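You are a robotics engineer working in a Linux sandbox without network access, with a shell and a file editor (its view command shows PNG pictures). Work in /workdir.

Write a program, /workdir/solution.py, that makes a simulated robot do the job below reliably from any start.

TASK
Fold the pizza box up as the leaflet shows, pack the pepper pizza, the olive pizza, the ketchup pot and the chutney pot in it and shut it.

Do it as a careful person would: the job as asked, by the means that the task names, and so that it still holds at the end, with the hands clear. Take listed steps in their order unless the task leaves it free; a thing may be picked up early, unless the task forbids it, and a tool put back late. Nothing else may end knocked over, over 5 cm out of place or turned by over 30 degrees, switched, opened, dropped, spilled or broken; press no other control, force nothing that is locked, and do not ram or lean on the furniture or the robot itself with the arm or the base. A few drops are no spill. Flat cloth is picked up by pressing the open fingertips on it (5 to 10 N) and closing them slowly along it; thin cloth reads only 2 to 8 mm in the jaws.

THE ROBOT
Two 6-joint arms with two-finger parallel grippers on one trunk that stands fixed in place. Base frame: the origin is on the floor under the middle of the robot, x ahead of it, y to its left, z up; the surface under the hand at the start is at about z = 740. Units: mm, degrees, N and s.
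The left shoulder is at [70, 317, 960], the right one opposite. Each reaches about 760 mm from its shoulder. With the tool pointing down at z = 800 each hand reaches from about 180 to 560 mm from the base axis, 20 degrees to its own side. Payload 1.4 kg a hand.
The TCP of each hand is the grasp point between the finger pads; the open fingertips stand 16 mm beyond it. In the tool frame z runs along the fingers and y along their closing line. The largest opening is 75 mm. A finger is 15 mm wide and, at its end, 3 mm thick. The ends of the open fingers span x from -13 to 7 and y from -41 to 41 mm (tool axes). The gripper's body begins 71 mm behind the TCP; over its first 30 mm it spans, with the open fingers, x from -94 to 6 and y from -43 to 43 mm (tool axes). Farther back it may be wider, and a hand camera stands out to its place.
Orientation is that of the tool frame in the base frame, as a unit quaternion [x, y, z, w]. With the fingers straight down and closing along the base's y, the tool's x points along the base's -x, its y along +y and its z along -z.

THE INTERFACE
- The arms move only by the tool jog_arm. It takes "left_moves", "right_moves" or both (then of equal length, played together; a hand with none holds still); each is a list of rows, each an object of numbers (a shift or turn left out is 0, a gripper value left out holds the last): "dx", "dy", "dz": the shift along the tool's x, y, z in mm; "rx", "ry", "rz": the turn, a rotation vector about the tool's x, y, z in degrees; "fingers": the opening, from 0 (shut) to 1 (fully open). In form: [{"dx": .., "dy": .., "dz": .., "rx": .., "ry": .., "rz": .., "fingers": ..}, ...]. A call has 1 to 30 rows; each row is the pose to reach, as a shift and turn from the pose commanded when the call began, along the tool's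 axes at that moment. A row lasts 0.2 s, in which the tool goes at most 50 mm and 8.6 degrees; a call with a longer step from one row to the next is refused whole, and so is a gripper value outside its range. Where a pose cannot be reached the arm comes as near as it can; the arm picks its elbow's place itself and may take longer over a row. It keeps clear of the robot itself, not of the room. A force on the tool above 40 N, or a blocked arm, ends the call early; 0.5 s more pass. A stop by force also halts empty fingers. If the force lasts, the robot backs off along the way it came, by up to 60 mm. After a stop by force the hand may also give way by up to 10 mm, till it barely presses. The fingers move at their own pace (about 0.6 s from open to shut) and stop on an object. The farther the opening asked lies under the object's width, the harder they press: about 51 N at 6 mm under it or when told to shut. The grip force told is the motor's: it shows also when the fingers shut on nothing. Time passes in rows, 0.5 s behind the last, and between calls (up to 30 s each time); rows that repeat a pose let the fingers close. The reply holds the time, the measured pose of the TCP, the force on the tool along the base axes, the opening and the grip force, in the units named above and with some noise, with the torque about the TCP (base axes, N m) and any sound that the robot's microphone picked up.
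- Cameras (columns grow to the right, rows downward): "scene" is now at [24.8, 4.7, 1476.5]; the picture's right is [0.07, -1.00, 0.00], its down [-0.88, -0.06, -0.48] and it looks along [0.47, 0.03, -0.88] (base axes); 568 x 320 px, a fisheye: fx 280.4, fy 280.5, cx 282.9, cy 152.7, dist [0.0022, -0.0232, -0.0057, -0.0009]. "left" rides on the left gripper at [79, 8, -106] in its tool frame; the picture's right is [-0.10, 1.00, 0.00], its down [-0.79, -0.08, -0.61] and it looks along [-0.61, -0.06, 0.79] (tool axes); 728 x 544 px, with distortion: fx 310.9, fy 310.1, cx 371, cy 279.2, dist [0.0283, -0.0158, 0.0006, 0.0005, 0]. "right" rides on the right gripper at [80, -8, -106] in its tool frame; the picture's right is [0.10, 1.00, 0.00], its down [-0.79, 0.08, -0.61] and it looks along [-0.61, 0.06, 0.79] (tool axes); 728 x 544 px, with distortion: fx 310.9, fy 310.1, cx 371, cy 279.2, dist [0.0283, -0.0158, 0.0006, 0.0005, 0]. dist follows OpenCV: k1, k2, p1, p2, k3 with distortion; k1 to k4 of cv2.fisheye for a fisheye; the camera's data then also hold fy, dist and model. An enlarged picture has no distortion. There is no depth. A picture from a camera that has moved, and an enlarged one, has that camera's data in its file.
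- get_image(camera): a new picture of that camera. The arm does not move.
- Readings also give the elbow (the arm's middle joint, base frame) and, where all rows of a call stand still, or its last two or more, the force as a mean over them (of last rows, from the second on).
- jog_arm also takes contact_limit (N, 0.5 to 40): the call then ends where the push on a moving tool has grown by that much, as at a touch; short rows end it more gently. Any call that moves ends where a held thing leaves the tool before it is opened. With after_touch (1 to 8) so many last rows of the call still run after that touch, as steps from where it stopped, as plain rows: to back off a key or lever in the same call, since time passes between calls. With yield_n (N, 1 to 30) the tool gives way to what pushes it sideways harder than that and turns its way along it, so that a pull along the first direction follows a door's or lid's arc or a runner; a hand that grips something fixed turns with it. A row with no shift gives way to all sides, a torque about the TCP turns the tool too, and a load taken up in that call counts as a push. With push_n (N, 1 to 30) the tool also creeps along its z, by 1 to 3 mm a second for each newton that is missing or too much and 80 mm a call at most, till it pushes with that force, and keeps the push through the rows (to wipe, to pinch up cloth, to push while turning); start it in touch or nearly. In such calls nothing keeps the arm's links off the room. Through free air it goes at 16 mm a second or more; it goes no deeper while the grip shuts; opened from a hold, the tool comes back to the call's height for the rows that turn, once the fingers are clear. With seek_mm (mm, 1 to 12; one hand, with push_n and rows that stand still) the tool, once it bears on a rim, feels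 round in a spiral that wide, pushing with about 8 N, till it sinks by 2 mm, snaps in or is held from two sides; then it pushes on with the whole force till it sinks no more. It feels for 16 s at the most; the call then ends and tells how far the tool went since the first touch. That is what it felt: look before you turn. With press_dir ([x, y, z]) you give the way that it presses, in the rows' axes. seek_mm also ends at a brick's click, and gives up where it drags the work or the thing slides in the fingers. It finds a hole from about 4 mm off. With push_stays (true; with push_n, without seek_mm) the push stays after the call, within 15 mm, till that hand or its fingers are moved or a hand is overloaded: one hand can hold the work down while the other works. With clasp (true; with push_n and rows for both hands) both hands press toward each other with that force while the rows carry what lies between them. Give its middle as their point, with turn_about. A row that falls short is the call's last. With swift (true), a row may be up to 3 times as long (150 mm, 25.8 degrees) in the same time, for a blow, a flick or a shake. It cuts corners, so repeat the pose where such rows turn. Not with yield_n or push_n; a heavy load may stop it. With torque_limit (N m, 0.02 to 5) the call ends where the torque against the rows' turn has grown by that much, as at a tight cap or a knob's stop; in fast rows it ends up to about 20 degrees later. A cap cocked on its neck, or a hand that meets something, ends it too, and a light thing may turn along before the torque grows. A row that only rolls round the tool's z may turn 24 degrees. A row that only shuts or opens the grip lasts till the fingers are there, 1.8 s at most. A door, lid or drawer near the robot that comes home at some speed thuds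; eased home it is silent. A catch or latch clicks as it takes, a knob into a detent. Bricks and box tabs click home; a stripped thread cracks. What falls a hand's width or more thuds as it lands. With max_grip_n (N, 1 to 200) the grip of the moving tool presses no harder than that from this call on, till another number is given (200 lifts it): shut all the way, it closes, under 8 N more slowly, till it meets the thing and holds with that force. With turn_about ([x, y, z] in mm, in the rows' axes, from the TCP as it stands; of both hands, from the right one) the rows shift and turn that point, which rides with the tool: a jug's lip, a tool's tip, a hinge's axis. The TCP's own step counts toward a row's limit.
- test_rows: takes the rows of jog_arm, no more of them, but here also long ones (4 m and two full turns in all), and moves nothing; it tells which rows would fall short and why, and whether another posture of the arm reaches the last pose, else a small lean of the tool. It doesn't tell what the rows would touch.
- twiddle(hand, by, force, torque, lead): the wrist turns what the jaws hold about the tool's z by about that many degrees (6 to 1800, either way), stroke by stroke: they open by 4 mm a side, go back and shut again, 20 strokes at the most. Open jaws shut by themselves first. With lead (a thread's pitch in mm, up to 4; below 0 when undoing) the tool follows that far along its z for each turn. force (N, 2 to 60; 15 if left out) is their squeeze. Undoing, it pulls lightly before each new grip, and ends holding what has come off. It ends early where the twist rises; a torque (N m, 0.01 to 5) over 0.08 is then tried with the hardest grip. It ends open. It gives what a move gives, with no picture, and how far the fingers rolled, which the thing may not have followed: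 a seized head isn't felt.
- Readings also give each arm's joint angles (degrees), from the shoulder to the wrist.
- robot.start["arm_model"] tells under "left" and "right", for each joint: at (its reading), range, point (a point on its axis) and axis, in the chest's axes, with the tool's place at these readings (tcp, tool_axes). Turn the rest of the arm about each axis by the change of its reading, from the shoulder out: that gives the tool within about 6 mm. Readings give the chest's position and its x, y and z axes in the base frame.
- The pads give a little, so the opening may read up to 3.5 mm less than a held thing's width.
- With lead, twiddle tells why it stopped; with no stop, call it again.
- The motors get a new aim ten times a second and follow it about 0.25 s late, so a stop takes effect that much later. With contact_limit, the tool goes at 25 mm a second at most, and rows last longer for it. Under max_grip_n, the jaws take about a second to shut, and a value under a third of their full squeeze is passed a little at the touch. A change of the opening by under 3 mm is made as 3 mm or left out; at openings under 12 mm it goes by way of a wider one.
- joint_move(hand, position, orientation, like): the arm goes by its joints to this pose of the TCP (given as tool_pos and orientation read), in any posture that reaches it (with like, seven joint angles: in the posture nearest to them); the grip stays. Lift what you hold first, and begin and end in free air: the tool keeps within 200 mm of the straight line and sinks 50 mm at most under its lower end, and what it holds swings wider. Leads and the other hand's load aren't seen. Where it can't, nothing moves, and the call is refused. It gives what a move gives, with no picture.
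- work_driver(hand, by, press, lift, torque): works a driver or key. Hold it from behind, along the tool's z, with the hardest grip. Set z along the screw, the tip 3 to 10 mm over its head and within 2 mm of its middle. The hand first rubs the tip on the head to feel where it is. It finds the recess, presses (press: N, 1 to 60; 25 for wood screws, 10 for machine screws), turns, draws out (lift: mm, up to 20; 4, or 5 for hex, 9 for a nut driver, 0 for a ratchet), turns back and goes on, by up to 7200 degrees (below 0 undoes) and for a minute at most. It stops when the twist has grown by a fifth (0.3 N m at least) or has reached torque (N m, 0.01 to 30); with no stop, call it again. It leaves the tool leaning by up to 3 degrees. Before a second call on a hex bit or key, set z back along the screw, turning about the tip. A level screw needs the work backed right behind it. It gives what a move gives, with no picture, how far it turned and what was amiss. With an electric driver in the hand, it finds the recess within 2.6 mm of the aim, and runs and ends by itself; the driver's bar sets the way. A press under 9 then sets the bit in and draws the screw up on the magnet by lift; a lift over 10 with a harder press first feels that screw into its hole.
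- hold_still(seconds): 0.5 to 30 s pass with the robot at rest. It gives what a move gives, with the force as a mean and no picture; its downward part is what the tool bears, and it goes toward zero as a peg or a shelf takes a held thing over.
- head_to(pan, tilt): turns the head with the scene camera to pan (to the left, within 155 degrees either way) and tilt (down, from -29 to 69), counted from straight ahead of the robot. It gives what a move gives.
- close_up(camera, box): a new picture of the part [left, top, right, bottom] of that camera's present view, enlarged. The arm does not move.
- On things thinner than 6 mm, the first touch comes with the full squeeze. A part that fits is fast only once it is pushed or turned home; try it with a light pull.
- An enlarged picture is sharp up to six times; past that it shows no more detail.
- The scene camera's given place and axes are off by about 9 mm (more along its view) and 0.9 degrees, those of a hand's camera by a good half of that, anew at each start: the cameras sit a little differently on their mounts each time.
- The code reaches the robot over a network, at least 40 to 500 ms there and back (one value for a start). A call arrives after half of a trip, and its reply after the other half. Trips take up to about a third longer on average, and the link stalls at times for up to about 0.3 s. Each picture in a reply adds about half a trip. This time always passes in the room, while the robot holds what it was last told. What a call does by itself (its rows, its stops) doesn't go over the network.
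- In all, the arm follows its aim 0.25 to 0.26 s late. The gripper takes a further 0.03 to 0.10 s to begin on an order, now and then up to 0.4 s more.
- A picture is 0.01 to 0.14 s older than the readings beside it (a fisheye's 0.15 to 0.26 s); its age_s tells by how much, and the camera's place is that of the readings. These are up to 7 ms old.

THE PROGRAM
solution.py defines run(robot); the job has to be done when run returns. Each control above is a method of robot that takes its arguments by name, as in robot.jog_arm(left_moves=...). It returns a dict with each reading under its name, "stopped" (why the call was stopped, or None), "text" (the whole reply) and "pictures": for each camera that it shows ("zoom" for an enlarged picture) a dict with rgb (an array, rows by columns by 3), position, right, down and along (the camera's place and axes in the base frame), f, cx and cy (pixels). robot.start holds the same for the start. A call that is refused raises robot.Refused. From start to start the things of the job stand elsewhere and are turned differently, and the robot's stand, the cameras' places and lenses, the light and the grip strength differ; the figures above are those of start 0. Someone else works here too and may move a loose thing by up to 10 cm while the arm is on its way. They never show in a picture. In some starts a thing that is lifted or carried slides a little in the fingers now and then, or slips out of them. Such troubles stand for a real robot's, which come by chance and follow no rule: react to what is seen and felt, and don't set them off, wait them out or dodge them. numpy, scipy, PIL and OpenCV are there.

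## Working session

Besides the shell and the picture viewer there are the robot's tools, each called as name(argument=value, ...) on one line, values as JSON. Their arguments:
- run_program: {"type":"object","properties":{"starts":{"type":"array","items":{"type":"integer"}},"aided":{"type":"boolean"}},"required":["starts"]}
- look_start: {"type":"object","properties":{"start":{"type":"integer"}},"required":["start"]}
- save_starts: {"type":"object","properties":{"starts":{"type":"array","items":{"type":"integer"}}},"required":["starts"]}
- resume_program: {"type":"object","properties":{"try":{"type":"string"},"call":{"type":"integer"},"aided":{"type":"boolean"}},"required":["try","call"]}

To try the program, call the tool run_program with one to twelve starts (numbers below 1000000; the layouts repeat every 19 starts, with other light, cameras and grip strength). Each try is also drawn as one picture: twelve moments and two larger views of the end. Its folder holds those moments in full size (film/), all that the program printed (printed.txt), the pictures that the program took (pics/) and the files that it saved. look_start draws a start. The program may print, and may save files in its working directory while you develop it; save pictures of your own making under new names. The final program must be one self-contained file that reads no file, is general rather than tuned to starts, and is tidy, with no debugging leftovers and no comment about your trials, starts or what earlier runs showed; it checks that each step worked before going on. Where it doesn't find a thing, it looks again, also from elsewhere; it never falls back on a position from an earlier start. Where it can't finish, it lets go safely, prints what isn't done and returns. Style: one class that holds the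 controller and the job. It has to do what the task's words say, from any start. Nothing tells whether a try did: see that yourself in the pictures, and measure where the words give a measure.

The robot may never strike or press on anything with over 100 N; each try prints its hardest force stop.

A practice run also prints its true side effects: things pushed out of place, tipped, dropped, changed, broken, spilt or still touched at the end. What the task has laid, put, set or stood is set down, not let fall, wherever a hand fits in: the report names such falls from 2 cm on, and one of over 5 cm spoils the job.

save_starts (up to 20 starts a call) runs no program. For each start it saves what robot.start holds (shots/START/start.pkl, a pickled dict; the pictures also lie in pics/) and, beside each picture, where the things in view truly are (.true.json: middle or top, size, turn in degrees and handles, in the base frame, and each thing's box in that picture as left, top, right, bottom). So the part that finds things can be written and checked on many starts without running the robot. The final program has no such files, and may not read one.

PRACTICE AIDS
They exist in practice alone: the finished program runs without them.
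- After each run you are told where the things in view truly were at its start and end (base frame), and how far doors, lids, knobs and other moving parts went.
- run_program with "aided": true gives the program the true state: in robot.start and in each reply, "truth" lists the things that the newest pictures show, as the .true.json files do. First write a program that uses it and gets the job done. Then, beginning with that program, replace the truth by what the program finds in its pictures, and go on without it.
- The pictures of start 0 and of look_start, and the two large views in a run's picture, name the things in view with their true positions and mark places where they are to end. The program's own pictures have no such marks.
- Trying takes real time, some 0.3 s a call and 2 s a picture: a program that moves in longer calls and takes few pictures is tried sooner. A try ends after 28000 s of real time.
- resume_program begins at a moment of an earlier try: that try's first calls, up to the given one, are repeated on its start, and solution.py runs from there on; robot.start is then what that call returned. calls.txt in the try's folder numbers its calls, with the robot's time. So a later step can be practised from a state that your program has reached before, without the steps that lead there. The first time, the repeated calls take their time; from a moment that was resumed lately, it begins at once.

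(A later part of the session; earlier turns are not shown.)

run_program(starts=[100,101,102,103,104,105,106,107,108,109,110,111], aided=false)

```text
start 100: the program ran to its end; ended at 1861 s after 1009 calls; force stops 1, the hardest at 40 N; side effects: none; picture: runs/097_start100/film.png
truly, at the start (base frame, mm): pizza box middle [396.0, -22.0, 741.0], turned 149.0 degrees; pepper pizza middle [697.0, 324.0, 755.0], turned -9.0 degrees; pizza box inside top [395.0, -24.0, 743.0], turned 149.0 degrees; olive pizza middle [687.0, 239.0, 755.0], turned -5.0 degrees; ketchup pot middle [636.0, 136.0, 760.0], turned -7.0 degrees; chutney pot middle [712.0, 127.0, 760.0], turned -7.0 degrees; pizza box right back ear middle [225.0, -62.0, 741.0], turned to 0.0 degrees (shut 90.0, open 0.0); pizza box right side middle [287.0, 42.0, 741.0], turned to 0.0 degrees (shut 90.0, open 0.0); pizza box back wall middle [334.0, -127.0, 741.0], turned to -0.0 degrees (shut 90.0, open 0.0); pizza box right front ear middle [349.0, 148.0, 741.0], turned to -0.0 degrees (shut 90.0, open 0.0); pizza box right lid wing middle [172.0, -171.0, 741.0], turned to 0.0 degrees (shut 90.0, open 0.0); pizza box lid middle [274.0, -227.0, 741.0], turned to 0.0 degrees (shut 90.0, open 0.0); pizza box inner wall middle [486.0, 131.0, 741.0], turned to 0.0 degrees (shut 90.0, open 0.0); pizza box wall top middle [472.0, 107.0, 741.0], turned to -0.0 degrees (shut 90.0, open 0.0); pizza box front wall middle [458.0, 83.0, 741.0], turned to -0.0 degrees (shut 90.0, open 0.0); pizza box left back ear middle [443.0, -191.0, 741.0], turned to 0.0 degrees (shut 90.0, open 0.0)
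truly, at the end (base frame, mm): pizza box middle [443.0, 147.0, 741.0], turned 168.0 degrees
truly, parts that move: pizza box right back ear turns from 90 (shut) to 0 (open) degrees: 0 at the start, -32.3 to 145 on the way, 89.4 at the end; pizza box right side turns from 90 (shut) to 0 (open) degrees: 0 at the start, 0 to 147.7 on the way, 89.9 at the end; pizza box back wall turns from 90 (shut) to 0 (open) degrees: -0 at the start, -0.8 to 90.5 on the way, 87.6 at the end; pizza box right front ear turns from 90 (shut) to 0 (open) degrees: -0 at the start, -26.8 to 144.2 on the way, 89.6 at the end; pizza box right lid wing turns from 90 (shut) to 0 (open) degrees: 0 at the start, 0 to 169.4 on the way, 95.9 at the end; pizza box lid turns from 90 (shut) to 0 (open) degrees: 0 at the start, -0.1 to 93.3 on the way, 93.3 at the end; pizza box inner wall turns from 90 (shut) to 0 (open) degrees: 0 at the start, -1.4 to 107.6 on the way, 95.6 at the end; pizza box wall top turns from 90 (shut) to 0 (open) degrees: -0 at the start, -0 to 98.3 on the way, 83.5 at the end
raise the back wall: the arm was stopped: stopped in row 13 (right hand): the force on the tool passed its limit at 40 N (the readings are from after the stop); the commanded pose is now the measured one
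The box is folded, packed and shut.

start 101: the program ran to its end; ended at 2361 s after 1303 calls; force stops 0; side effects: box goods was pushed out of place; picture: runs/097_start101/film.png
truly, at the start (base frame, mm): pizza box middle [341.0, -292.0, 741.0], turned 178.0 degrees; pepper pizza middle [463.0, 51.0, 755.0], turned 167.0 degrees; pizza box inside top [341.0, -294.0, 743.0], turned 178.0 degrees; olive pizza middle [480.0, 136.0, 755.0], turned 171.0 degrees; ketchup pot middle [538.0, 235.0, 760.0], turned 169.0 degrees; chutney pot middle [463.0, 249.0, 760.0], turned 169.0 degrees; pizza box front wall middle [344.0, -171.0, 741.0], turned to -0.0 degrees (shut 90.0, open 0.0); pizza box wall top middle [345.0, -142.0, 741.0], turned to -0.0 degrees (shut 90.0, open 0.0); pizza box inner wall middle [346.0, -114.0, 741.0], turned to 0.0 degrees (shut 90.0, open 0.0); pizza box left front ear middle [471.0, -173.0, 741.0], turned to -0.0 degrees (shut 90.0, open 0.0); pizza box right front ear middle [218.0, -166.0, 741.0], turned to -0.0 degrees (shut 90.0, open 0.0); pizza box left side middle [467.0, -296.0, 741.0], turned to 0.0 degrees (shut 90.0, open 0.0); pizza box right side middle [214.0, -289.0, 741.0], turned to 0.0 degrees (shut 90.0, open 0.0); blue t-shirt middle [463.0, 499.0, 772.0], its own corners (two of the hem, then the upper outer ends) [[384.0, 495.0, 741.0], [456.0, 503.0, 741.0], [512.0, 401.0, 741.0], [408.0, 576.0, 741.0]], the middle of its top edge [547.0, 477.0, 745.0], 20% lying open; pizza box back wall middle [337.0, -414.0, 741.0], turned to -0.0 degrees (shut 90.0, open 0.0); pizza box left back ear middle [464.0, -417.0, 741.0], turned to 0.0 degrees (shut 90.0, open 0.0)
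truly, at the end (base frame, mm): pizza box middle [510.0, 41.0, 741.0], turned 176.0 degrees; pepper pizza middle [530.0, -2.0, 754.0], turned 176.0 degrees; pizza box inside top [510.0, 39.0, 743.0], turned 176.0 degrees; olive pizza middle [541.0, 73.0, 754.0], turned 176.0 degrees; ketchup pot middle [443.0, 15.0, 759.0], turned 105.0 degrees; chutney pot middle [454.0, 85.0, 759.0], turned 134.0 degrees; blue t-shirt middle [463.0, 511.0, 772.0], its own corners (two of the hem, then the upper outer ends) [[383.0, 497.0, 741.0], [456.0, 504.0, 742.0], [521.0, 446.0, 741.0], [407.0, 577.0, 741.0]], the middle of its top edge [549.0, 486.0, 746.0], 18% lying open
truly, parts that move: pizza box front wall turns from 90 (shut) to 0 (open) degrees: -0 at the start, -0 to 90.8 on the way, 89.5 at the end; pizza box wall top turns from 90 (shut) to 0 (open) degrees: -0 at the start, -0.5 to 98.4 on the way, 80.4 at the end; pizza box inner wall turns from 90 (shut) to 0 (open) degrees: 0 at the start, -0.9 to 108.9 on the way, 98.6 at the end; pizza box left front ear turns from 90 (shut) to 0 (open) degrees: -0 at the start, -69.6 to 134.1 on the way, 89.6 at the end; pizza box right front ear turns from 90 (shut) to 0 (open) degrees: -0 at the start, -59.3 to 144.3 on the way, 89.6 at the end; pizza box left side turns from 90 (shut) to 0 (open) degrees: 0 at the start, 0 to 158.1 on the way, 89.2 at the end; pizza box right side turns from 90 (shut) to 0 (open) degrees: 0 at the start, 0 to 154.8 on the way, 89.4 at the end; pizza box back wall turns from 90 (shut) to 0 (open) degrees: -0 at the start, -1.5 to 90.5 on the way, 53.9 at the end
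shut the lid: the box is not as it was
shut the lid: the box is not as it was
shut the lid: the box is not as it was
put the tray back: the tray is not where it was
put the tray back: the tray is not where it was
put the tray back: the tray is not where it was
put the tray back: the tray is not where it was
Not done: put the tray back; shut the lid; press the lid home

start 102: the program ran to its end; ended at 2852 s after 1433 calls; force stops 2, the hardest at 49 N; side effects: none; picture: runs/097_start102/film.png
truly, at the start (base frame, mm): pizza box middle [432.0, -180.0, 741.0], turned 141.0 degrees; pepper pizza middle [371.0, 109.0, 755.0], turned 155.0 degrees; pizza box inside top [431.0, -182.0, 743.0], turned 141.0 degrees; olive pizza middle [405.0, 188.0, 755.0], turned 159.0 degrees; ketchup pot middle [482.0, 273.0, 760.0], turned 157.0 degrees; chutney pot middle [412.0, 303.0, 760.0], turned 157.0 degrees; pizza box right side middle [333.0, -101.0, 741.0], turned to 0.0 degrees (shut 90.0, open 0.0); pizza box right back ear middle [258.0, -196.0, 741.0], turned to 0.0 degrees (shut 90.0, open 0.0); pizza box right front ear middle [410.0, -5.0, 741.0], turned to 0.0 degrees (shut 90.0, open 0.0); pizza box back wall middle [356.0, -275.0, 741.0], turned to -0.0 degrees (shut 90.0, open 0.0); pizza box front wall middle [508.0, -85.0, 741.0], turned to -0.0 degrees (shut 90.0, open 0.0); pizza box right lid wing middle [190.0, -296.0, 741.0], turned to 0.0 degrees (shut 90.0, open 0.0); pizza box wall top middle [526.0, -63.0, 741.0], turned to -0.0 degrees (shut 90.0, open 0.0); pizza box inner wall middle [544.0, -41.0, 741.0], turned to -0.0 degrees (shut 90.0, open 0.0); blue t-shirt middle [513.0, 550.0, 772.0], its own corners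 (two of the hem, then the upper outer ends) [[434.0, 545.0, 741.0], [506.0, 554.0, 741.0], [562.0, 451.0, 741.0], [458.0, 626.0, 741.0]], the middle of its top edge [597.0, 527.0, 745.0], 20% lying open; serving tray middle [412.0, 205.0, 747.0], turned 157.0 degrees
truly, at the end (base frame, mm): pizza box middle [523.0, 36.0, 741.0], turned -115.0 degrees; pepper pizza middle [578.0, 47.0, 754.0], turned 75.0 degrees; pizza box inside top [525.0, 35.0, 743.0], turned -115.0 degrees; olive pizza middle [505.0, 75.0, 754.0], turned -115.0 degrees; ketchup pot middle [538.0, -41.0, 759.0], turned -167.0 degrees; chutney pot middle [474.0, -10.0, 759.0], turned -169.0 degrees
truly, parts that move: pizza box right side turns from 90 (shut) to 0 (open) degrees: 0 at the start, 0 to 159 on the way, 91.5 at the end; pizza box right back ear turns from 90 (shut) to 0 (open) degrees: 0 at the start, -72.7 to 143.8 on the way, 88.3 at the end; pizza box right front ear turns from 90 (shut) to 0 (open) degrees: 0 at the start, -69.8 to 144.3 on the way, 89.6 at the end; pizza box back wall turns from 90 (shut) to 0 (open) degrees: -0 at the start, -1.4 to 90.5 on the way, 50.5 at the end; pizza box front wall turns from 90 (shut) to 0 (open) degrees: -0 at the start, -0 to 90.5 on the way, 89.5 at the end; pizza box right lid wing turns from 90 (shut) to 0 (open) degrees: 0 at the start, 0 to 172 on the way, 103.3 at the end; pizza box wall top turns from 90 (shut) to 0 (open) degrees: -0 at the start, -0 to 98.4 on the way, 82.8 at the end; pizza box inner wall turns from 90 (shut) to 0 (open) degrees: -0 at the start, -0.9 to 109 on the way, 96.3 at the end
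lock the front wall: the arm was stopped: stopped in row 1 (left hand): the force on the tool passed its limit at 41 N (the readings are from after the stop); the commanded pose is now the measured one
lock the front wall: the arm was stopped: stopped in row 3 (left hand): the force on the tool passed its limit at 49 N (the readings are from after the stop); the commanded pose is now the measured one
shut the lid: the box is not as it was
shut the lid: the box is not as it was
shut the lid: the box is not as it was
see the box: the arm was stopped: left hand out of reach, approached as far as the arm can: row 2 (row 2: joint 4 at its end (1 is at the shoulder); short by 33.0 mm and 3.0 degrees)
shut the lid: the arm was stopped: stopped in row 3 (left hand): the arm was blocked (hand on something outside); the commanded pose is now the measured one
Not done: shut the lid; press the lid home

start 103: the program ran to its end; ended at 1990 s after 1001 calls; force stops 0; side effects: none; picture: runs/097_start103/film.png
truly, at the start (base frame, mm): pizza box middle [340.0, -9.0, 741.0], turned 137.0 degrees; pepper pizza middle [720.0, -13.0, 755.0], turned 178.0 degrees; pizza box inside top [338.0, -10.0, 743.0], turned 137.0 degrees; olive pizza middle [719.0, 73.0, 755.0], turned -178.0 degrees; ketchup pot middle [757.0, 181.0, 760.0], turned -180.0 degrees; chutney pot middle [681.0, 181.0, 760.0], turned -180.0 degrees; pizza box right front ear middle [331.0, 167.0, 741.0], turned to -0.0 degrees (shut 90.0, open 0.0); pizza box back wall middle [256.0, -98.0, 741.0], turned to -0.0 degrees (shut 90.0, open 0.0); pizza box left back ear middle [349.0, -184.0, 741.0], turned to 0.0 degrees (shut 90.0, open 0.0); pizza box left side middle [432.0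, -96.0, 741.0], turned to 0.0 degrees (shut 90.0, open 0.0); pizza box wall top middle [442.0, 100.0, 741.0], turned to -0.0 degrees (shut 90.0, open 0.0); pizza box inner wall middle [461.0, 121.0, 741.0], turned to 0.0 degrees (shut 90.0, open 0.0); pizza box front wall middle [423.0, 80.0, 741.0], turned to -0.0 degrees (shut 90.0, open 0.0); pizza box right side middle [247.0, 77.0, 741.0], turned to 0.0 degrees (shut 90.0, open 0.0); pizza box right back ear middle [164.0, -11.0, 741.0], turned to 0.0 degrees (shut 90.0, open 0.0); pizza box lid middle [177.0, -183.0, 741.0], turned to 0.0 degrees (shut 90.0, open 0.0)
truly, at the end (base frame, mm): pizza box middle [457.0, 161.0, 741.0], turned 167.0 degrees; pizza box right front ear middle [407.0, 268.0, 767.0], turned to 89.6 degrees (shut 90.0, open 0.0)
truly, parts that move: pizza box right front ear turns from 90 (shut) to 0 (open) degrees: -0 at the start, -66.2 to 144.3 on the way, 89.6 at the end; pizza box back wall turns from 90 (shut) to 0 (open) degrees: -0 at the start, -0.6 to 90.5 on the way, 87.5 at the end; pizza box left back ear turns from 90 (shut) to 0 (open) degrees: 0 at the start, -75 to 145.5 on the way, 89.6 at the end; pizza box left side turns from 90 (shut) to 0 (open) degrees: 0 at the start, 0 to 159.8 on the way, 89.3 at the end; pizza box wall top turns from 90 (shut) to 0 (open) degrees: -0 at the start, -0 to 98.4 on the way, 81.7 at the end; pizza box inner wall turns from 90 (shut) to 0 (open) degrees: 0 at the start, 0 to 106.5 on the way, 97.4 at the end; pizza box front wall turns from 90 (shut) to 0 (open) degrees: -0 at the start, -0 to 90.6 on the way, 89.5 at the end; pizza box right side turns from 90 (shut) to 0 (open) degrees: 0 at the start, 0 to 157 on the way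, 89.8 at the end
The box is folded, packed and shut.

start 104: the program ran to its end; ended at 2203 s after 1133 calls; force stops 0; side effects: none; picture: runs/097_start104/film.png
truly, at the start (base frame, mm): pizza box middle [303.0, -124.0, 741.0], turned 148.0 degrees; pepper pizza middle [748.0, 64.0, 755.0], turned -127.0 degrees; pizza box inside top [302.0, -125.0, 743.0], turned 148.0 degrees; olive pizza middle [677.0, 113.0, 755.0], turned -123.0 degrees; ketchup pot middle [610.0, 206.0, 760.0], turned -125.0 degrees; chutney pot middle [567.0, 144.0, 760.0], turned -125.0 degrees; pizza box right front ear middle [261.0, 47.0, 741.0], turned to -0.0 degrees (shut 90.0, open 0.0); pizza box inner wall middle [398.0, 27.0, 741.0], turned to 0.0 degrees (shut 90.0, open 0.0); pizza box wall top middle [383.0, 3.0, 741.0], turned to -0.0 degrees (shut 90.0, open 0.0); pizza box back wall middle [238.0, -227.0, 741.0], turned to -0.0 degrees (shut 90.0, open 0.0); pizza box left side middle [410.0, -191.0, 741.0], turned to 0.0 degrees (shut 90.0, open 0.0); pizza box right side middle [196.0, -56.0, 741.0], turned to 0.0 degrees (shut 90.0, open 0.0); pizza box front wall middle [368.0, -21.0, 741.0], turned to -0.0 degrees (shut 90.0, open 0.0); pizza box left back ear middle [346.0, -294.0, 741.0], turned to 0.0 degrees (shut 90.0, open 0.0); pizza box left front ear middle [475.0, -87.0, 741.0], turned to -0.0 degrees (shut 90.0, open 0.0); box leaflet middle [468.0, -375.0, 873.0], turned -130.0 degrees
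truly, at the end (base frame, mm): pizza box middle [372.0, 92.0, 741.0], turned 175.0 degrees; box leaflet middle [470.0, -375.0, 873.0], turned -130.0 degrees
truly, parts that move: pizza box right front ear turns from 90 (shut) to 0 (open) degrees: -0 at the start, -66.4 to 145.1 on the way, 89.6 at the end; pizza box inner wall turns from 90 (shut) to 0 (open) degrees: 0 at the start, -1.4 to 109.9 on the way, 97 at the end; pizza box wall top turns from 90 (shut) to 0 (open) degrees: -0 at the start, -0 to 98.3 on the way, 82.1 at the end; pizza box back wall turns from 90 (shut) to 0 (open) degrees: -0 at the start, -0.6 to 90.5 on the way, 87.5 at the end; pizza box left side turns from 90 (shut) to 0 (open) degrees: 0 at the start, 0 to 158.3 on the way, 89.3 at the end; pizza box right side turns from 90 (shut) to 0 (open) degrees: 0 at the start, 0 to 157 on the way, 89.5 at the end; pizza box front wall turns from 90 (shut) to 0 (open) degrees: -0 at the start, -0 to 90.5 on the way, 89.5 at the end; pizza box left back ear turns from 90 (shut) to 0 (open) degrees: 0 at the start, -70.4 to 144.8 on the way, 89.4 at the end
The box is folded, packed and shut.

start 105: the program crashed; ended at 2857 s after 1490 calls; force stops 0; side effects: none; picture: runs/097_start105/film.png
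truly, at the start (base frame, mm): pizza box middle [283.0, -199.0, 741.0], turned 177.0 degrees; pepper pizza middle [404.0, 98.0, 755.0], turned 107.0 degrees; pizza box inside top [283.0, -201.0, 743.0], turned 177.0 degrees; olive pizza middle [485.0, 126.0, 755.0], turned 111.0 degrees; ketchup pot middle [599.0, 125.0, 760.0], turned 109.0 degrees; chutney pot middle [575.0, 197.0, 760.0], turned 109.0 degrees; pizza box front wall middle [290.0, -78.0, 741.0], turned to -0.0 degrees (shut 90.0, open 0.0); pizza box wall top middle [292.0, -50.0, 741.0], turned to -0.0 degrees (shut 90.0, open 0.0); pizza box inner wall middle [293.0, -22.0, 741.0], turned to 0.0 degrees (shut 90.0, open 0.0); pizza box left front ear middle [416.0, -85.0, 741.0], turned to -0.0 degrees (shut 90.0, open 0.0); pizza box left side middle [409.0, -207.0, 741.0], turned to 0.0 degrees (shut 90.0, open 0.0); pizza box right front ear middle [164.0, -70.0, 741.0], turned to -0.0 degrees (shut 90.0, open 0.0); blue t-shirt middle [413.0, 549.0, 772.0], its own corners (two of the hem, then the upper outer ends) [[334.0, 545.0, 741.0], [406.0, 553.0, 741.0], [462.0, 451.0, 741.0], [358.0, 626.0, 741.0]], the middle of its top edge [497.0, 527.0, 745.0], 20% lying open; pizza box back wall middle [276.0, -321.0, 741.0], turned to -0.0 degrees (shut 90.0, open 0.0); pizza box left back ear middle [402.0, -328.0, 741.0], turned to 0.0 degrees (shut 90.0, open 0.0); pizza box lid middle [269.0, -437.0, 741.0], turned to 0.0 degrees (shut 90.0, open 0.0)
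truly, at the end (base frame, mm): pizza box middle [335.0, -58.0, 741.0], turned -169.0 degrees; pepper pizza middle [371.0, -96.0, 754.0], turned -171.0 degrees; pizza box inside top [335.0, -59.0, 743.0], turned -169.0 degrees; olive pizza middle [351.0, -20.0, 770.0], turned -169.0 degrees; ketchup pot middle [281.0, -117.0, 759.0], turned 77.0 degrees; chutney pot middle [277.0, -39.0, 759.0], turned 103.0 degrees; pizza box right lid wing middle [272.0, -224.0, 857.0], turned to 98.1 degrees (shut 90.0, open 0.0); pizza box lid middle [368.0, -223.0, 848.0], turned to 51.6 degrees (shut 90.0, open 0.0); pizza box lid flap middle [377.0, -268.0, 941.0], turned to -57.9 degrees (shut 90.0, open 0.0); pizza box right back ear middle [281.0, -168.0, 767.0], turned to 81.7 degrees (shut 90.0, open 0.0); pizza box back wall middle [359.0, -175.0, 751.0], turned to 22.0 degrees (shut 90.0, open 0.0); pizza box left lid wing middle [456.0, -188.0, 857.0], turned to 103.1 degrees (shut 90.0, open 0.0); pizza box left back ear middle [426.0, -136.0, 767.0], turned to 86.0 degrees (shut 90.0, open 0.0); pizza box right side middle [235.0, -78.0, 767.0], turned to 88.7 degrees (shut 90.0, open 0.0); pizza box left side middle [434.0, -37.0, 767.0], turned to 89.8 degrees (shut 90.0, open 0.0); pizza box right front ear middle [245.0, 20.0, 767.0], turned to 89.6 degrees (shut 90.0, open 0.0)
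truly, parts that move: pizza box front wall turns from 90 (shut) to 0 (open) degrees: -0 at the start, -0.3 to 90.5 on the way, 89.5 at the end; pizza box wall top turns from 90 (shut) to 0 (open) degrees: -0 at the start, -0.7 to 98.3 on the way, 80.6 at the end; pizza box inner wall turns from 90 (shut) to 0 (open) degrees: 0 at the start, -1.2 to 108.9 on the way, 98.5 at the end; pizza box left front ear turns from 90 (shut) to 0 (open) degrees: -0 at the start, -59.8 to 129.2 on the way, 89.6 at the end; pizza box left side turns from 90 (shut) to 0 (open) degrees: 0 at the start, 0 to 154.9 on the way, 89.8 at the end; pizza box right front ear turns from 90 (shut) to 0 (open) degrees: -0 at the start, -73.8 to 143 on the way, 89.6 at the end; pizza box back wall turns from 90 (shut) to 0 (open) degrees: -0 at the start, -1.4 to 90.5 on the way, 22 at the end; pizza box left back ear turns from 90 (shut) to 0 (open) degrees: 0 at the start, -52.9 to 144.2 on the way, 86 at the end
shut the lid: the lid has not come down freely
shut the lid: the lid has not come down freely
shut the lid: the box is not as it was
Traceback (most recent call last):
  File "solution.py", line 2523, in run
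    PizzaBoxJob(robot).do_job()
    ~~~~~~~~~~~~~~~~~~~~~~~~~^^
  File "solution.py", line 2515, in do_job
    self.work()
    ~~~~~~~~~^^
  File "solution.py", line 2502, in work
    step(*arguments)
    ~~~~^^^^^^^^^^^^
  File "solution.py", line 2288, in bend
    self.approach(way)
    ~~~~~~~~~~~~~^^^^^
  File "solution.py", line 2264, in approach
    self.glance(way, most)
    ~~~~~~~~~~~^^^^^^^^^^^
  File "solution.py", line 2191, in glance
    pose, angles, score = self.fit_box(view, self.doubts)
                          ~~~~~~~~~~~~^^^^^^^^^^^^^^^^^^^
  File "solution.py", line 1020, in fit_box
    points, across, weight, sure, offset = self.edge_evidence(view, image, borders, states, width)
                                           ~~~~~~~~~~~~~~~~~~^^^^^^^^^^^^^^^^^^^^^^^^^^^^^^^^^^^^^
  File "solution.py", line 979, in edge_evidence
    blue, pale, seen = np.moveaxis(cv2.remap(image, line, None, cv2.INTER_LINEAR).reshape(*weight.shape, -1, 3), -1,
                                   ~~~~~~~~~^^^^^^^^^^^^^^^^^^^^^^^^^^^^^^^^^^^^^
cv2.error: OpenCV(4.12.0) /io/opencv/modules/imgproc/src/imgwarp.cpp:1703: error: (-215:Assertion failed) !_map1.empty() in function 'remap'

start 106: the program ran to its end; ended at 2079 s after 1110 calls; force stops 0; side effects: none; picture: runs/097_start106/film.png
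truly, at the start (base frame, mm): pizza box middle [323.0, -77.0, 741.0], turned 136.0 degrees; pepper pizza middle [721.0, 257.0, 755.0], turned -62.0 degrees; pizza box inside top [321.0, -78.0, 743.0], turned 136.0 degrees; olive pizza middle [647.0, 214.0, 755.0], turned -58.0 degrees; ketchup pot middle [534.0, 192.0, 760.0], turned -60.0 degrees; chutney pot middle [573.0, 126.0, 760.0], turned -60.0 degrees; pizza box right front ear middle [317.0, 99.0, 741.0], turned to -0.0 degrees (shut 90.0, open 0.0); pizza box right side middle [232.0, 11.0, 741.0], turned to 0.0 degrees (shut 90.0, open 0.0); pizza box back wall middle [238.0, -165.0, 741.0], turned to -0.0 degrees (shut 90.0, open 0.0); pizza box right back ear middle [147.0, -76.0, 741.0], turned to 0.0 degrees (shut 90.0, open 0.0); pizza box inner wall middle [447.0, 51.0, 741.0], turned to 0.0 degrees (shut 90.0, open 0.0); pizza box front wall middle [407.0, 10.0, 741.0], turned to -0.0 degrees (shut 90.0, open 0.0); pizza box wall top middle [427.0, 31.0, 741.0], turned to -0.0 degrees (shut 90.0, open 0.0); pizza box left side middle [414.0, -165.0, 741.0], turned to 0.0 degrees (shut 90.0, open 0.0); pizza box left back ear middle [329.0, -252.0, 741.0], turned to 0.0 degrees (shut 90.0, open 0.0); pizza box lid middle [157.0, -248.0, 741.0], turned to 0.0 degrees (shut 90.0, open 0.0)
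truly, at the end (base frame, mm): pizza box middle [358.0, 73.0, 741.0], turned -179.0 degrees
truly, parts that move: pizza box right front ear turns from 90 (shut) to 0 (open) degrees: -0 at the start, -26 to 143.4 on the way, 89.6 at the end; pizza box right side turns from 90 (shut) to 0 (open) degrees: 0 at the start, 0 to 147.8 on the way, 89.4 at the end; pizza box back wall turns from 90 (shut) to 0 (open) degrees: -0 at the start, -1 to 90.5 on the way, 87.9 at the end; pizza box right back ear turns from 90 (shut) to 0 (open) degrees: 0 at the start, -32.8 to 144.7 on the way, 90.1 at the end; pizza box inner wall turns from 90 (shut) to 0 (open) degrees: 0 at the start, -1.5 to 109.1 on the way, 97.8 at the end; pizza box front wall turns from 90 (shut) to 0 (open) degrees: -0 at the start, -0 to 90.8 on the way, 89.5 at the end; pizza box wall top turns from 90 (shut) to 0 (open) degrees: -0 at the start, -0 to 98.2 on the way, 81.3 at the end; pizza box left side turns from 90 (shut) to 0 (open) degrees: 0 at the start, 0 to 159 on the way, 89.4 at the end
pack the olive pizza: no hand can get at it
pack the olive pizza: no hand can get at it
The box is folded, packed and shut.

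start 107: the program ran to its end; ended at 1883 s after 1071 calls; force stops 0; side effects: none; picture: runs/097_start107/film.png
truly, at the start (base frame, mm): pizza box middle [360.0, -79.0, 741.0], turned 134.0 degrees; pepper pizza middle [713.0, -39.0, 755.0], turned -149.0 degrees; pizza box inside top [359.0, -80.0, 743.0], turned 134.0 degrees; olive pizza middle [666.0, 33.0, 755.0], turned -145.0 degrees; ketchup pot middle [638.0, 144.0, 760.0], turned -147.0 degrees; chutney pot middle [575.0, 102.0, 760.0], turned -147.0 degrees; pizza box back wall middle [273.0, -164.0, 741.0], turned to -0.0 degrees (shut 90.0, open 0.0); pizza box right side middle [272.0, 12.0, 741.0], turned to 0.0 degrees (shut 90.0, open 0.0); pizza box right back ear middle [185.0, -73.0, 741.0], turned to 0.0 degrees (shut 90.0, open 0.0); pizza box right front ear middle [359.0, 97.0, 741.0], turned to -0.0 degrees (shut 90.0, open 0.0); pizza box left side middle [449.0, -169.0, 741.0], turned to 0.0 degrees (shut 90.0, open 0.0); pizza box left back ear middle [362.0, -254.0, 741.0], turned to 0.0 degrees (shut 90.0, open 0.0); pizza box front wall middle [447.0, 6.0, 741.0], turned to -0.0 degrees (shut 90.0, open 0.0); pizza box lid middle [190.0, -246.0, 741.0], turned to 0.0 degrees (shut 90.0, open 0.0); pizza box wall top middle [467.0, 26.0, 741.0], turned to -0.0 degrees (shut 90.0, open 0.0); pizza box right lid wing middle [106.0, -165.0, 741.0], turned to 0.0 degrees (shut 90.0, open 0.0)
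truly, at the end (base frame, mm): pizza box middle [404.0, 59.0, 741.0], turned 178.0 degrees; box leaflet middle [496.0, -406.0, 873.0], turned -141.0 degrees
truly, parts that move: pizza box back wall turns from 90 (shut) to 0 (open) degrees: -0 at the start, -0.8 to 91.2 on the way, 87.6 at the end; pizza box right side turns from 90 (shut) to 0 (open) degrees: 0 at the start, 0 to 147.6 on the way, 89.4 at the end; pizza box right back ear turns from 90 (shut) to 0 (open) degrees: 0 at the start, -32 to 144 on the way, 89.6 at the end; pizza box right front ear turns from 90 (shut) to 0 (open) degrees: -0 at the start, -25.7 to 142.5 on the way, 89.6 at the end; pizza box left side turns from 90 (shut) to 0 (open) degrees: 0 at the start, 0 to 158.1 on the way, 89.7 at the end; pizza box left back ear turns from 90 (shut) to 0 (open) degrees: 0 at the start, -69.6 to 145 on the way, 89.4 at the end; pizza box front wall turns from 90 (shut) to 0 (open) degrees: -0 at the start, -0 to 90.7 on the way, 89.5 at the end; pizza box lid turns from 90 (shut) to 0 (open) degrees: 0 at the start, -0.1 to 93.4 on the way, 93.4 at the end
The box is folded, packed and shut.

start 108: the program ran to its end; ended at 1868 s after 1024 calls; force stops 1, the hardest at 40 N; side effects: none; picture: runs/097_start108/film.png
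truly, at the start (base frame, mm): pizza box middle [351.0, -171.0, 741.0], turned 138.0 degrees; pepper pizza middle [541.0, 117.0, 755.0], turned 97.0 degrees; pizza box inside top [349.0, -172.0, 743.0], turned 138.0 degrees; olive pizza middle [625.0, 131.0, 755.0], turned 101.0 degrees; ketchup pot middle [738.0, 112.0, 760.0], turned 99.0 degrees; chutney pot middle [726.0, 187.0, 760.0], turned 99.0 degrees; pizza box right side middle [256.0, -87.0, 741.0], turned to 0.0 degrees (shut 90.0, open 0.0); pizza box right front ear middle [337.0, 5.0, 741.0], turned to -0.0 degrees (shut 90.0, open 0.0); pizza box right back ear middle [176.0, -178.0, 741.0], turned to 0.0 degrees (shut 90.0, open 0.0); pizza box front wall middle [431.0, -80.0, 741.0], turned to -0.0 degrees (shut 90.0, open 0.0); pizza box back wall middle [270.0, -262.0, 741.0], turned to -0.0 degrees (shut 90.0, open 0.0); pizza box wall top middle [450.0, -58.0, 741.0], turned to -0.0 degrees (shut 90.0, open 0.0); pizza box inner wall middle [469.0, -38.0, 741.0], turned to 0.0 degrees (shut 90.0, open 0.0); pizza box right lid wing middle [103.0, -274.0, 741.0], turned to 0.0 degrees (shut 90.0, open 0.0); pizza box left side middle [445.0, -255.0, 741.0], turned to 0.0 degrees (shut 90.0, open 0.0); serving tray middle [643.0, 134.0, 747.0], turned 99.0 degrees
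truly, at the end (base frame, mm): pizza box middle [374.0, 23.0, 741.0], turned 179.0 degrees
truly, parts that move: pizza box right side turns from 90 (shut) to 0 (open) degrees: 0 at the start, 0 to 148.3 on the way, 89.5 at the end; pizza box right front ear turns from 90 (shut) to 0 (open) degrees: -0 at the start, -28.1 to 142.9 on the way, 89.6 at the end; pizza box right back ear turns from 90 (shut) to 0 (open) degrees: 0 at the start, -34.3 to 144.1 on the way, 89.4 at the end; pizza box front wall turns from 90 (shut) to 0 (open) degrees: -0 at the start, -0 to 91.1 on the way, 89.5 at the end; pizza box back wall turns from 90 (shut) to 0 (open) degrees: -0 at the start, -0.7 to 90.5 on the way, 87.7 at the end; pizza box wall top turns from 90 (shut) to 0 (open) degrees: -0 at the start, -0 to 98.4 on the way, 82.3 at the end; pizza box inner wall turns from 90 (shut) to 0 (open) degrees: 0 at the start, -1 to 109.5 on the way, 96.8 at the end; pizza box right lid wing turns from 90 (shut) to 0 (open) degrees: 0 at the start, 0 to 170.9 on the way, 96.6 at the end
fold the right side: the arm was stopped: stopped in row 5 (right hand): the force on the tool passed its limit at 40 N (the readings are from after the stop); the commanded pose is now the measured one
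raise the back wall: the arm was stopped: right hand out of reach, approached as far as the arm can: row 1 (row 1: the arm would meet the robot's body; short by 22.0 mm and 7.0 degrees)
The box is folded, packed and shut.

start 109: the program ran to its end; ended at 1764 s after 873 calls; force stops 0; side effects: none; picture: runs/097_start109/film.png
truly, at the start (base frame, mm): pizza box middle [387.0, -235.0, 741.0], turned 176.0 degrees; pepper pizza middle [515.0, 113.0, 755.0], turned -111.0 degrees; pizza box inside top [387.0, -237.0, 743.0], turned 176.0 degrees; olive pizza middle [434.0, 141.0, 755.0], turned -107.0 degrees; ketchup pot middle [344.0, 212.0, 760.0], turned -109.0 degrees; chutney pot middle [320.0, 140.0, 760.0], turned -109.0 degrees; serving tray middle [417.0, 147.0, 747.0], turned -109.0 degrees; pizza box front wall middle [395.0, -113.0, 741.0], turned to -0.0 degrees (shut 90.0, open 0.0); pizza box wall top middle [397.0, -85.0, 741.0], turned to -0.0 degrees (shut 90.0, open 0.0); pizza box right front ear middle [269.0, -104.0, 741.0], turned to -0.0 degrees (shut 90.0, open 0.0); pizza box right side middle [260.0, -226.0, 741.0], turned to -0.0 degrees (shut 90.0, open 0.0); pizza box inner wall middle [399.0, -57.0, 741.0], turned to 0.0 degrees (shut 90.0, open 0.0); pizza box left front ear middle [521.0, -121.0, 741.0], turned to -0.0 degrees (shut 90.0, open 0.0); pizza box left side middle [513.0, -244.0, 741.0], turned to 0.0 degrees (shut 90.0, open 0.0); pizza box back wall middle [378.0, -356.0, 741.0], turned to -0.0 degrees (shut 90.0, open 0.0); pizza box right back ear middle [252.0, -347.0, 741.0], turned to 0.0 degrees (shut 90.0, open 0.0)
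truly, at the end (base frame, mm): pizza box middle [393.0, -92.0, 741.0], turned 170.0 degrees; olive pizza middle [423.0, -66.0, 754.0], turned 170.0 degrees; chutney pot middle [345.0, -51.0, 759.0], turned -120.0 degrees
truly, parts that move: pizza box front wall turns from 90 (shut) to 0 (open) degrees: -0 at the start, -0 to 90.8 on the way, 89.5 at the end; pizza box wall top turns from 90 (shut) to 0 (open) degrees: -0 at the start, -0 to 98.5 on the way, 81.7 at the end; pizza box right front ear turns from 90 (shut) to 0 (open) degrees: -0 at the start, -46.3 to 144 on the way, 89.6 at the end; pizza box right side turns from 90 (shut) to 0 (open) degrees: -0 at the start, -0 to 152.5 on the way, 89.6 at the end; pizza box inner wall turns from 90 (shut) to 0 (open) degrees: 0 at the start, 0 to 111.4 on the way, 97.4 at the end; pizza box left front ear turns from 90 (shut) to 0 (open) degrees: -0 at the start, -72.9 to 131.5 on the way, 89.6 at the end; pizza box left side turns from 90 (shut) to 0 (open) degrees: 0 at the start, 0 to 159.1 on the way, 89.6 at the end; pizza box back wall turns from 90 (shut) to 0 (open) degrees: -0 at the start, -0.9 to 90.5 on the way, 88.2 at the end
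The box is folded, packed and shut.

start 110: the program ran to its end; ended at 1904 s after 953 calls; force stops 1, the hardest at 48 N; side effects: none; picture: runs/097_start110/film.png
truly, at the start (base frame, mm): pizza box middle [307.0, -143.0, 741.0], turned 116.0 degrees; pepper pizza middle [650.0, 54.0, 755.0], turned -169.0 degrees; pizza box inside top [306.0, -144.0, 743.0], turned 116.0 degrees; olive pizza middle [630.0, 137.0, 755.0], turned -165.0 degrees; ketchup pot middle [642.0, 251.0, 760.0], turned -167.0 degrees; chutney pot middle [568.0, 234.0, 760.0], turned -167.0 degrees; pizza box right side middle [252.0, -30.0, 741.0], turned to 0.0 degrees (shut 90.0, open 0.0); pizza box front wall middle [417.0, -90.0, 741.0], turned to -0.0 degrees (shut 90.0, open 0.0); pizza box right front ear middle [362.0, 24.0, 741.0], turned to -0.0 degrees (shut 90.0, open 0.0); pizza box wall top middle [442.0, -78.0, 741.0], turned to -0.0 degrees (shut 90.0, open 0.0); pizza box inner wall middle [467.0, -65.0, 741.0], turned to 0.0 degrees (shut 90.0, open 0.0); pizza box back wall middle [198.0, -197.0, 741.0], turned to -0.0 degrees (shut 90.0, open 0.0); pizza box right back ear middle [143.0, -83.0, 741.0], turned to 0.0 degrees (shut 90.0, open 0.0); pizza box left side middle [363.0, -257.0, 741.0], turned to 0.0 degrees (shut 90.0, open 0.0); pizza box left front ear middle [473.0, -203.0, 741.0], turned to -0.0 degrees (shut 90.0, open 0.0); pizza box left back ear middle [254.0, -310.0, 741.0], turned to 0.0 degrees (shut 90.0, open 0.0)
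truly, at the end (base frame, mm): pizza box middle [411.0, 70.0, 741.0], turned 169.0 degrees; box leaflet middle [462.0, -412.0, 873.0], turned -137.0 degrees
truly, parts that move: pizza box right side turns from 90 (shut) to 0 (open) degrees: 0 at the start, 0 to 152.8 on the way, 89.2 at the end; pizza box front wall turns from 90 (shut) to 0 (open) degrees: -0 at the start, -0 to 91.2 on the way, 89.5 at the end; pizza box right front ear turns from 90 (shut) to 0 (open) degrees: -0 at the start, -51.9 to 144.1 on the way, 89.6 at the end; pizza box wall top turns from 90 (shut) to 0 (open) degrees: -0 at the start, -0 to 98.3 on the way, 80.3 at the end; pizza box inner wall turns from 90 (shut) to 0 (open) degrees: 0 at the start, -0.3 to 110.6 on the way, 98.8 at the end; pizza box back wall turns from 90 (shut) to 0 (open) degrees: -0 at the start, -0.4 to 90.5 on the way, 87.5 at the end; pizza box right back ear turns from 90 (shut) to 0 (open) degrees: 0 at the start, -46.1 to 137.4 on the way, 89.6 at the end; pizza box left side turns from 90 (shut) to 0 (open) degrees: 0 at the start, 0 to 158.6 on the way, 89.2 at the end
raise the back wall: the arm was stopped: stopped in row 8 (right hand): the force on the tool passed its limit at 48 N (the readings are from after the stop); the commanded pose is now the measured one
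The box is folded, packed and shut.

start 111: the program ran to its end; ended at 1984 s after 1003 calls; force stops 0; side effects: none; picture: runs/097_start111/film.png
truly, at the start (base frame, mm): pizza box middle [350.0, -106.0, 741.0], turned 124.0 degrees; pepper pizza middle [506.0, 109.0, 755.0], turned 136.0 degrees; pizza box inside top [349.0, -107.0, 743.0], turned 124.0 degrees; olive pizza middle [563.0, 173.0, 755.0], turned 140.0 degrees; ketchup pot middle [664.0, 227.0, 760.0], turned 138.0 degrees; chutney pot middle [608.0, 278.0, 760.0], turned 138.0 degrees; pizza box right side middle [279.0, -2.0, 741.0], turned to 0.0 degrees (shut 90.0, open 0.0); pizza box right back ear middle [179.0, -70.0, 741.0], turned to 0.0 degrees (shut 90.0, open 0.0); pizza box back wall middle [250.0, -175.0, 741.0], turned to -0.0 degrees (shut 90.0, open 0.0); pizza box right front ear middle [380.0, 67.0, 741.0], turned to -0.0 degrees (shut 90.0, open 0.0); pizza box front wall middle [451.0, -38.0, 741.0], turned to -0.0 degrees (shut 90.0, open 0.0); pizza box wall top middle [474.0, -22.0, 741.0], turned to -0.0 degrees (shut 90.0, open 0.0); pizza box right lid wing middle [85.0, -146.0, 741.0], turned to 0.0 degrees (shut 90.0, open 0.0); pizza box left side middle [422.0, -211.0, 741.0], turned to 0.0 degrees (shut 90.0, open 0.0); pizza box lid middle [153.0, -241.0, 741.0], turned to 0.0 degrees (shut 90.0, open 0.0); pizza box left back ear middle [321.0, -279.0, 741.0], turned to 0.0 degrees (shut 90.0, open 0.0)
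truly, at the end (base frame, mm): pizza box middle [343.0, -21.0, 741.0], turned 179.0 degrees
truly, parts that move: pizza box right side turns from 90 (shut) to 0 (open) degrees: 0 at the start, 0 to 153.4 on the way, 90 at the end; pizza box right back ear turns from 90 (shut) to 0 (open) degrees: 0 at the start, -54.6 to 143.6 on the way, 89.5 at the end; pizza box back wall turns from 90 (shut) to 0 (open) degrees: -0 at the start, -0.8 to 90.6 on the way, 87.6 at the end; pizza box right front ear turns from 90 (shut) to 0 (open) degrees: -0 at the start, -48 to 143.6 on the way, 89.6 at the end; pizza box front wall turns from 90 (shut) to 0 (open) degrees: -0 at the start, -0.1 to 90.5 on the way, 89.5 at the end; pizza box wall top turns from 90 (shut) to 0 (open) degrees: -0 at the start, -0 to 98.2 on the way, 81.1 at the end; pizza box right lid wing turns from 90 (shut) to 0 (open) degrees: 0 at the start, 0 to 172 on the way, 96.6 at the end; pizza box left side turns from 90 (shut) to 0 (open) degrees: 0 at the start, 0 to 158.9 on the way, 90.5 at the end
The box is folded, packed and shut.
```

```bash
cd /workdir; cat tmp/pv.py; for s in 101 102 105; do echo == $s; grep -nE "get_image|close_up" runs/097_start$s/calls.txt | tail -62 | awk '{printf "%s ", $0}' | cut -c1-10; ls runs/097_start$s/pics | grep png | tail -75 | sed 's/.png//' | tr '\n' ' '; echo; done; head -5 runs/097_start101/calls.txt | cut -c1-200
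```

```text
import sys
from PIL import Image
P='/workdir/runs/'+sys.argv[1]+'/pics/'; H=int(sys.argv[2]); per=int(sys.argv[3])
import glob
ims=[Image.open(glob.glob(P+x+'_*.png')[0]).convert('RGB') for x in sys.argv[4:]]
ims=[i.resize((int(i.width*H/i.height),H)) for i in ims]
rows=[ims[k:k+per] for k in range(0,len(ims),per)]
o=Image.new('RGB',(max(sum(i.width for i in r) for r in rows),H*len(rows)))
for k,r in enumerate(rows):
    x=0
    for i in r: o.paste(i,(x,H*k)); x+=i.width
o.save('/workdir/tmp/t.png')
== 101
1000:1000 
395_zoom 396_zoom 397_zoom 400_right 408_left 425_zoom 426_zoom 427_zoom 430_right 441_zoom 442_zoom 443_zoom 447_right 456_left 470_zoom 471_zoom 472_zoom 475_right 485_left 501_left 524_left 547_left 593_zoom 594_zoom 595_zoom 598_left 606_right 620_zoom 621_zoom 622_zoom 625_right 636_zoom 637_zoom 638_zoom 641_left 649_right 663_zoom 664_zoom 665_zoom 668_right 678_right 696_right 711_right 726_right 730_zoom 731_zoom 732_zoom 734_right 742_right 751_right 763_right 777_right 794_right 809_right 825_right 841_right 861_right 865_zoom 866_zoom 867_zoom 869_right 886_right 906_right 910_zoom 911_zoom 912_zoom 915_left 931_zoom 932_zoom 933_zoom 935_right 945_right 960_right 973_right 988_right 
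== 102
1070:1070 
389_zoom 390_zoom 391_zoom 394_right 405_zoom 406_zoom 407_zoom 410_right 419_left 440_zoom 441_zoom 442_zoom 446_right 454_left 483_zoom 484_zoom 485_zoom 488_right 497_left 508_left 539_zoom 540_zoom 541_zoom 544_left 554_right 572_zoom 573_zoom 574_zoom 578_right 587_zoom 588_zoom 589_zoom 592_left 605_right 619_zoom 620_zoom 621_zoom 624_right 641_right 660_right 674_right 695_right 716_right 720_zoom 721_zoom 722_zoom 724_right 743_right 747_zoom 748_zoom 749_zoom 751_right 764_right 783_right 801_right 821_right 839_right 844_zoom 845_zoom 846_zoom 848_right 860_zoom 861_zoom 862_zoom 865_right 890_right 906_right 910_zoom 911_zoom 912_zoom 914_right 930_right 950_right 967_right 985_right 
== 105
1185:1185 
400_zoom 401_zoom 402_zoom 405_right 417_zoom 418_zoom 419_zoom 422_right 431_left 446_zoom 447_zoom 448_zoom 451_right 466_left 485_left 506_left 525_left 545_left 578_zoom 579_zoom 580_zoom 583_right 594_zoom 595_zoom 596_zoom 598_left 609_right 626_zoom 627_zoom 628_zoom 632_right 646_zoom 647_zoom 648_zoom 652_left 666_right 680_zoom 681_zoom 682_zoom 685_right 699_zoom 700_zoom 701_zoom 704_left 721_zoom 722_zoom 723_zoom 727_left 737_right 751_zoom 752_zoom 753_zoom 756_right 768_right 780_right 796_right 810_right 814_zoom 815_zoom 816_zoom 818_right 828_right 843_right 860_right 879_right 898_right 915_right 936_right 940_zoom 941_zoom 942_zoom 945_right 958_right 972_right 988_right 
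1 2.8 s jog_arm
2 6.0 s jog_arm
3 7.2 s head_to
4 8.3 s hold_still
5 8.3 s get_image
```

View /workdir/runs/097_start101/film.png

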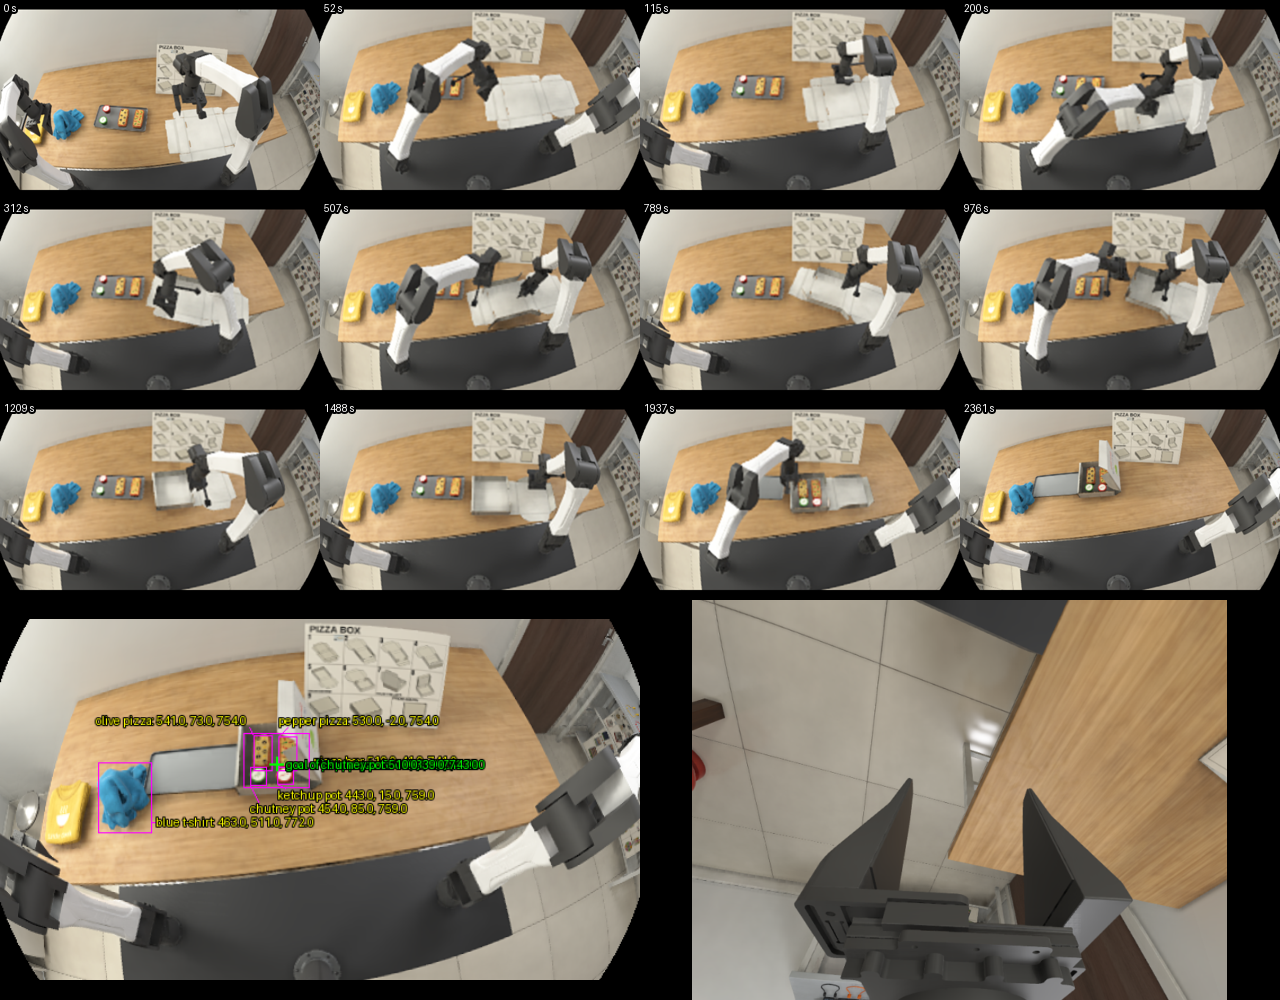

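```bash
cd /workdir && for s in 101 102 105; do echo == $s; ls runs/097_start$s/pics | grep png | sed 's/.png//' | sort -n | awk -F_ '$1>=1000' | sed 's/_zoom/z/; s/_right/R/; s/_left/L/; s/_scene/S/' | tr '\n' ' '; echo; done
```

```text
== 101
1006R 1021R 1037R 1058R 1062z 1063z 1064z 1066R 1083z 1084z 1085z 1088L 1104z 1105z 1107z 1109L 1127z 1128z 1129z 1132L 1147z 1148z 1149z 1152L 1165R 1198z 1199z 1204L 1211L 1232z 1233z 1235L 1242L 1247z 1248z 1249z 1251L 1261z 1262z 1265L 1273L 1278z 1279z 1280z 1282L 1291z 1292z 1295L 1307z 1308z 1313L 1325L 1330z 1331z 1332z 1334L 1340z 1341z 1344L 1350z 1351z 1354L 1360z 1361z 1364L 1370z 1371z 
== 102
1009R 1026R 1030z 1031z 1032z 1035R 1055z 1056z 1057z 1060R 1072z 1073z 1074z 1075z 1076z 1077z 1080L 1092z 1093z 1094z 1098L 1116z 1117z 1118z 1121L 1135z 1136z 1137z 1140L 1148R 1185z 1186z 1190L 1199L 1226z 1227z 1230L 1242L 1247z 1248z 1252L 1259L 1264z 1265z 1266z 1268L 1275L 1290z 1291z 1293L 1295z 1297L 1307z 1308z 1309z 1312L 1326z 1327z 1328z 1332L 1343L 1364z 1365z 1366z 1368L 1380z 1381z 1382z 1385L 1398z 1399z 1403L 1410L 1438z 1439z 1440z 1443L 1453L 1478z 1479z 1483R 1486z 1489L 1499z 1500z 1503L 1505z 
== 105
1006R 1026R 1041R 1060R 1064z 1065z 1066z 1067z 1069R 1084R 1105R 1109z 1110z 1111z 1113R 1124z 1125z 1126z 1130L 1139z 1140z 1141z 1144R 1164z 1165z 1166z 1169L 1193z 1194z 1195z 1197L 1222z 1223z 1224z 1227L 1250z 1251z 1252z 1255L 1265z 1266z 1267z 1270L 1277R 1311z 1312z 1316L 1325L 1350z 1351z 1354R 1356z 1358L 1368z 1369z 1371R 1373z 1376L 1386z 1387z 1390L 1392z 1395L 1407L 1413z 1414z 1417L 1419z 1421L 1430z 1431z 1432z 1435L 1446z 1447z 1448z 1452L 1464L 1469z 1470z 1474L 1486L 1511z 1512z 1515R 1517z 1520L 1526z 1527z 1530R 1533z 1534z 1537R 1554z 1555z 1558R 1560z 1561z 1563R 
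```

```bash
cd /workdir && python tmp/pv.py 097_start101 300 4 1198 1204 1211 1232 1235 1242 1247 1265 1273 1278 1313 1325 && cp tmp/t.png tmp/t1.png && python tmp/pv.py 097_start102 300 4 1135 1185 1190 1199 1226 1230 1242 1247 1252 1259 1264 1275 && cp tmp/t.png tmp/t2.png && python tmp/pv.py 097_start105 300 5 1139 1144 1164 1169 1193 1222 1250 1265 1311 1325 1350 1354 1356 1358 1368
```

```text
(no output)
```

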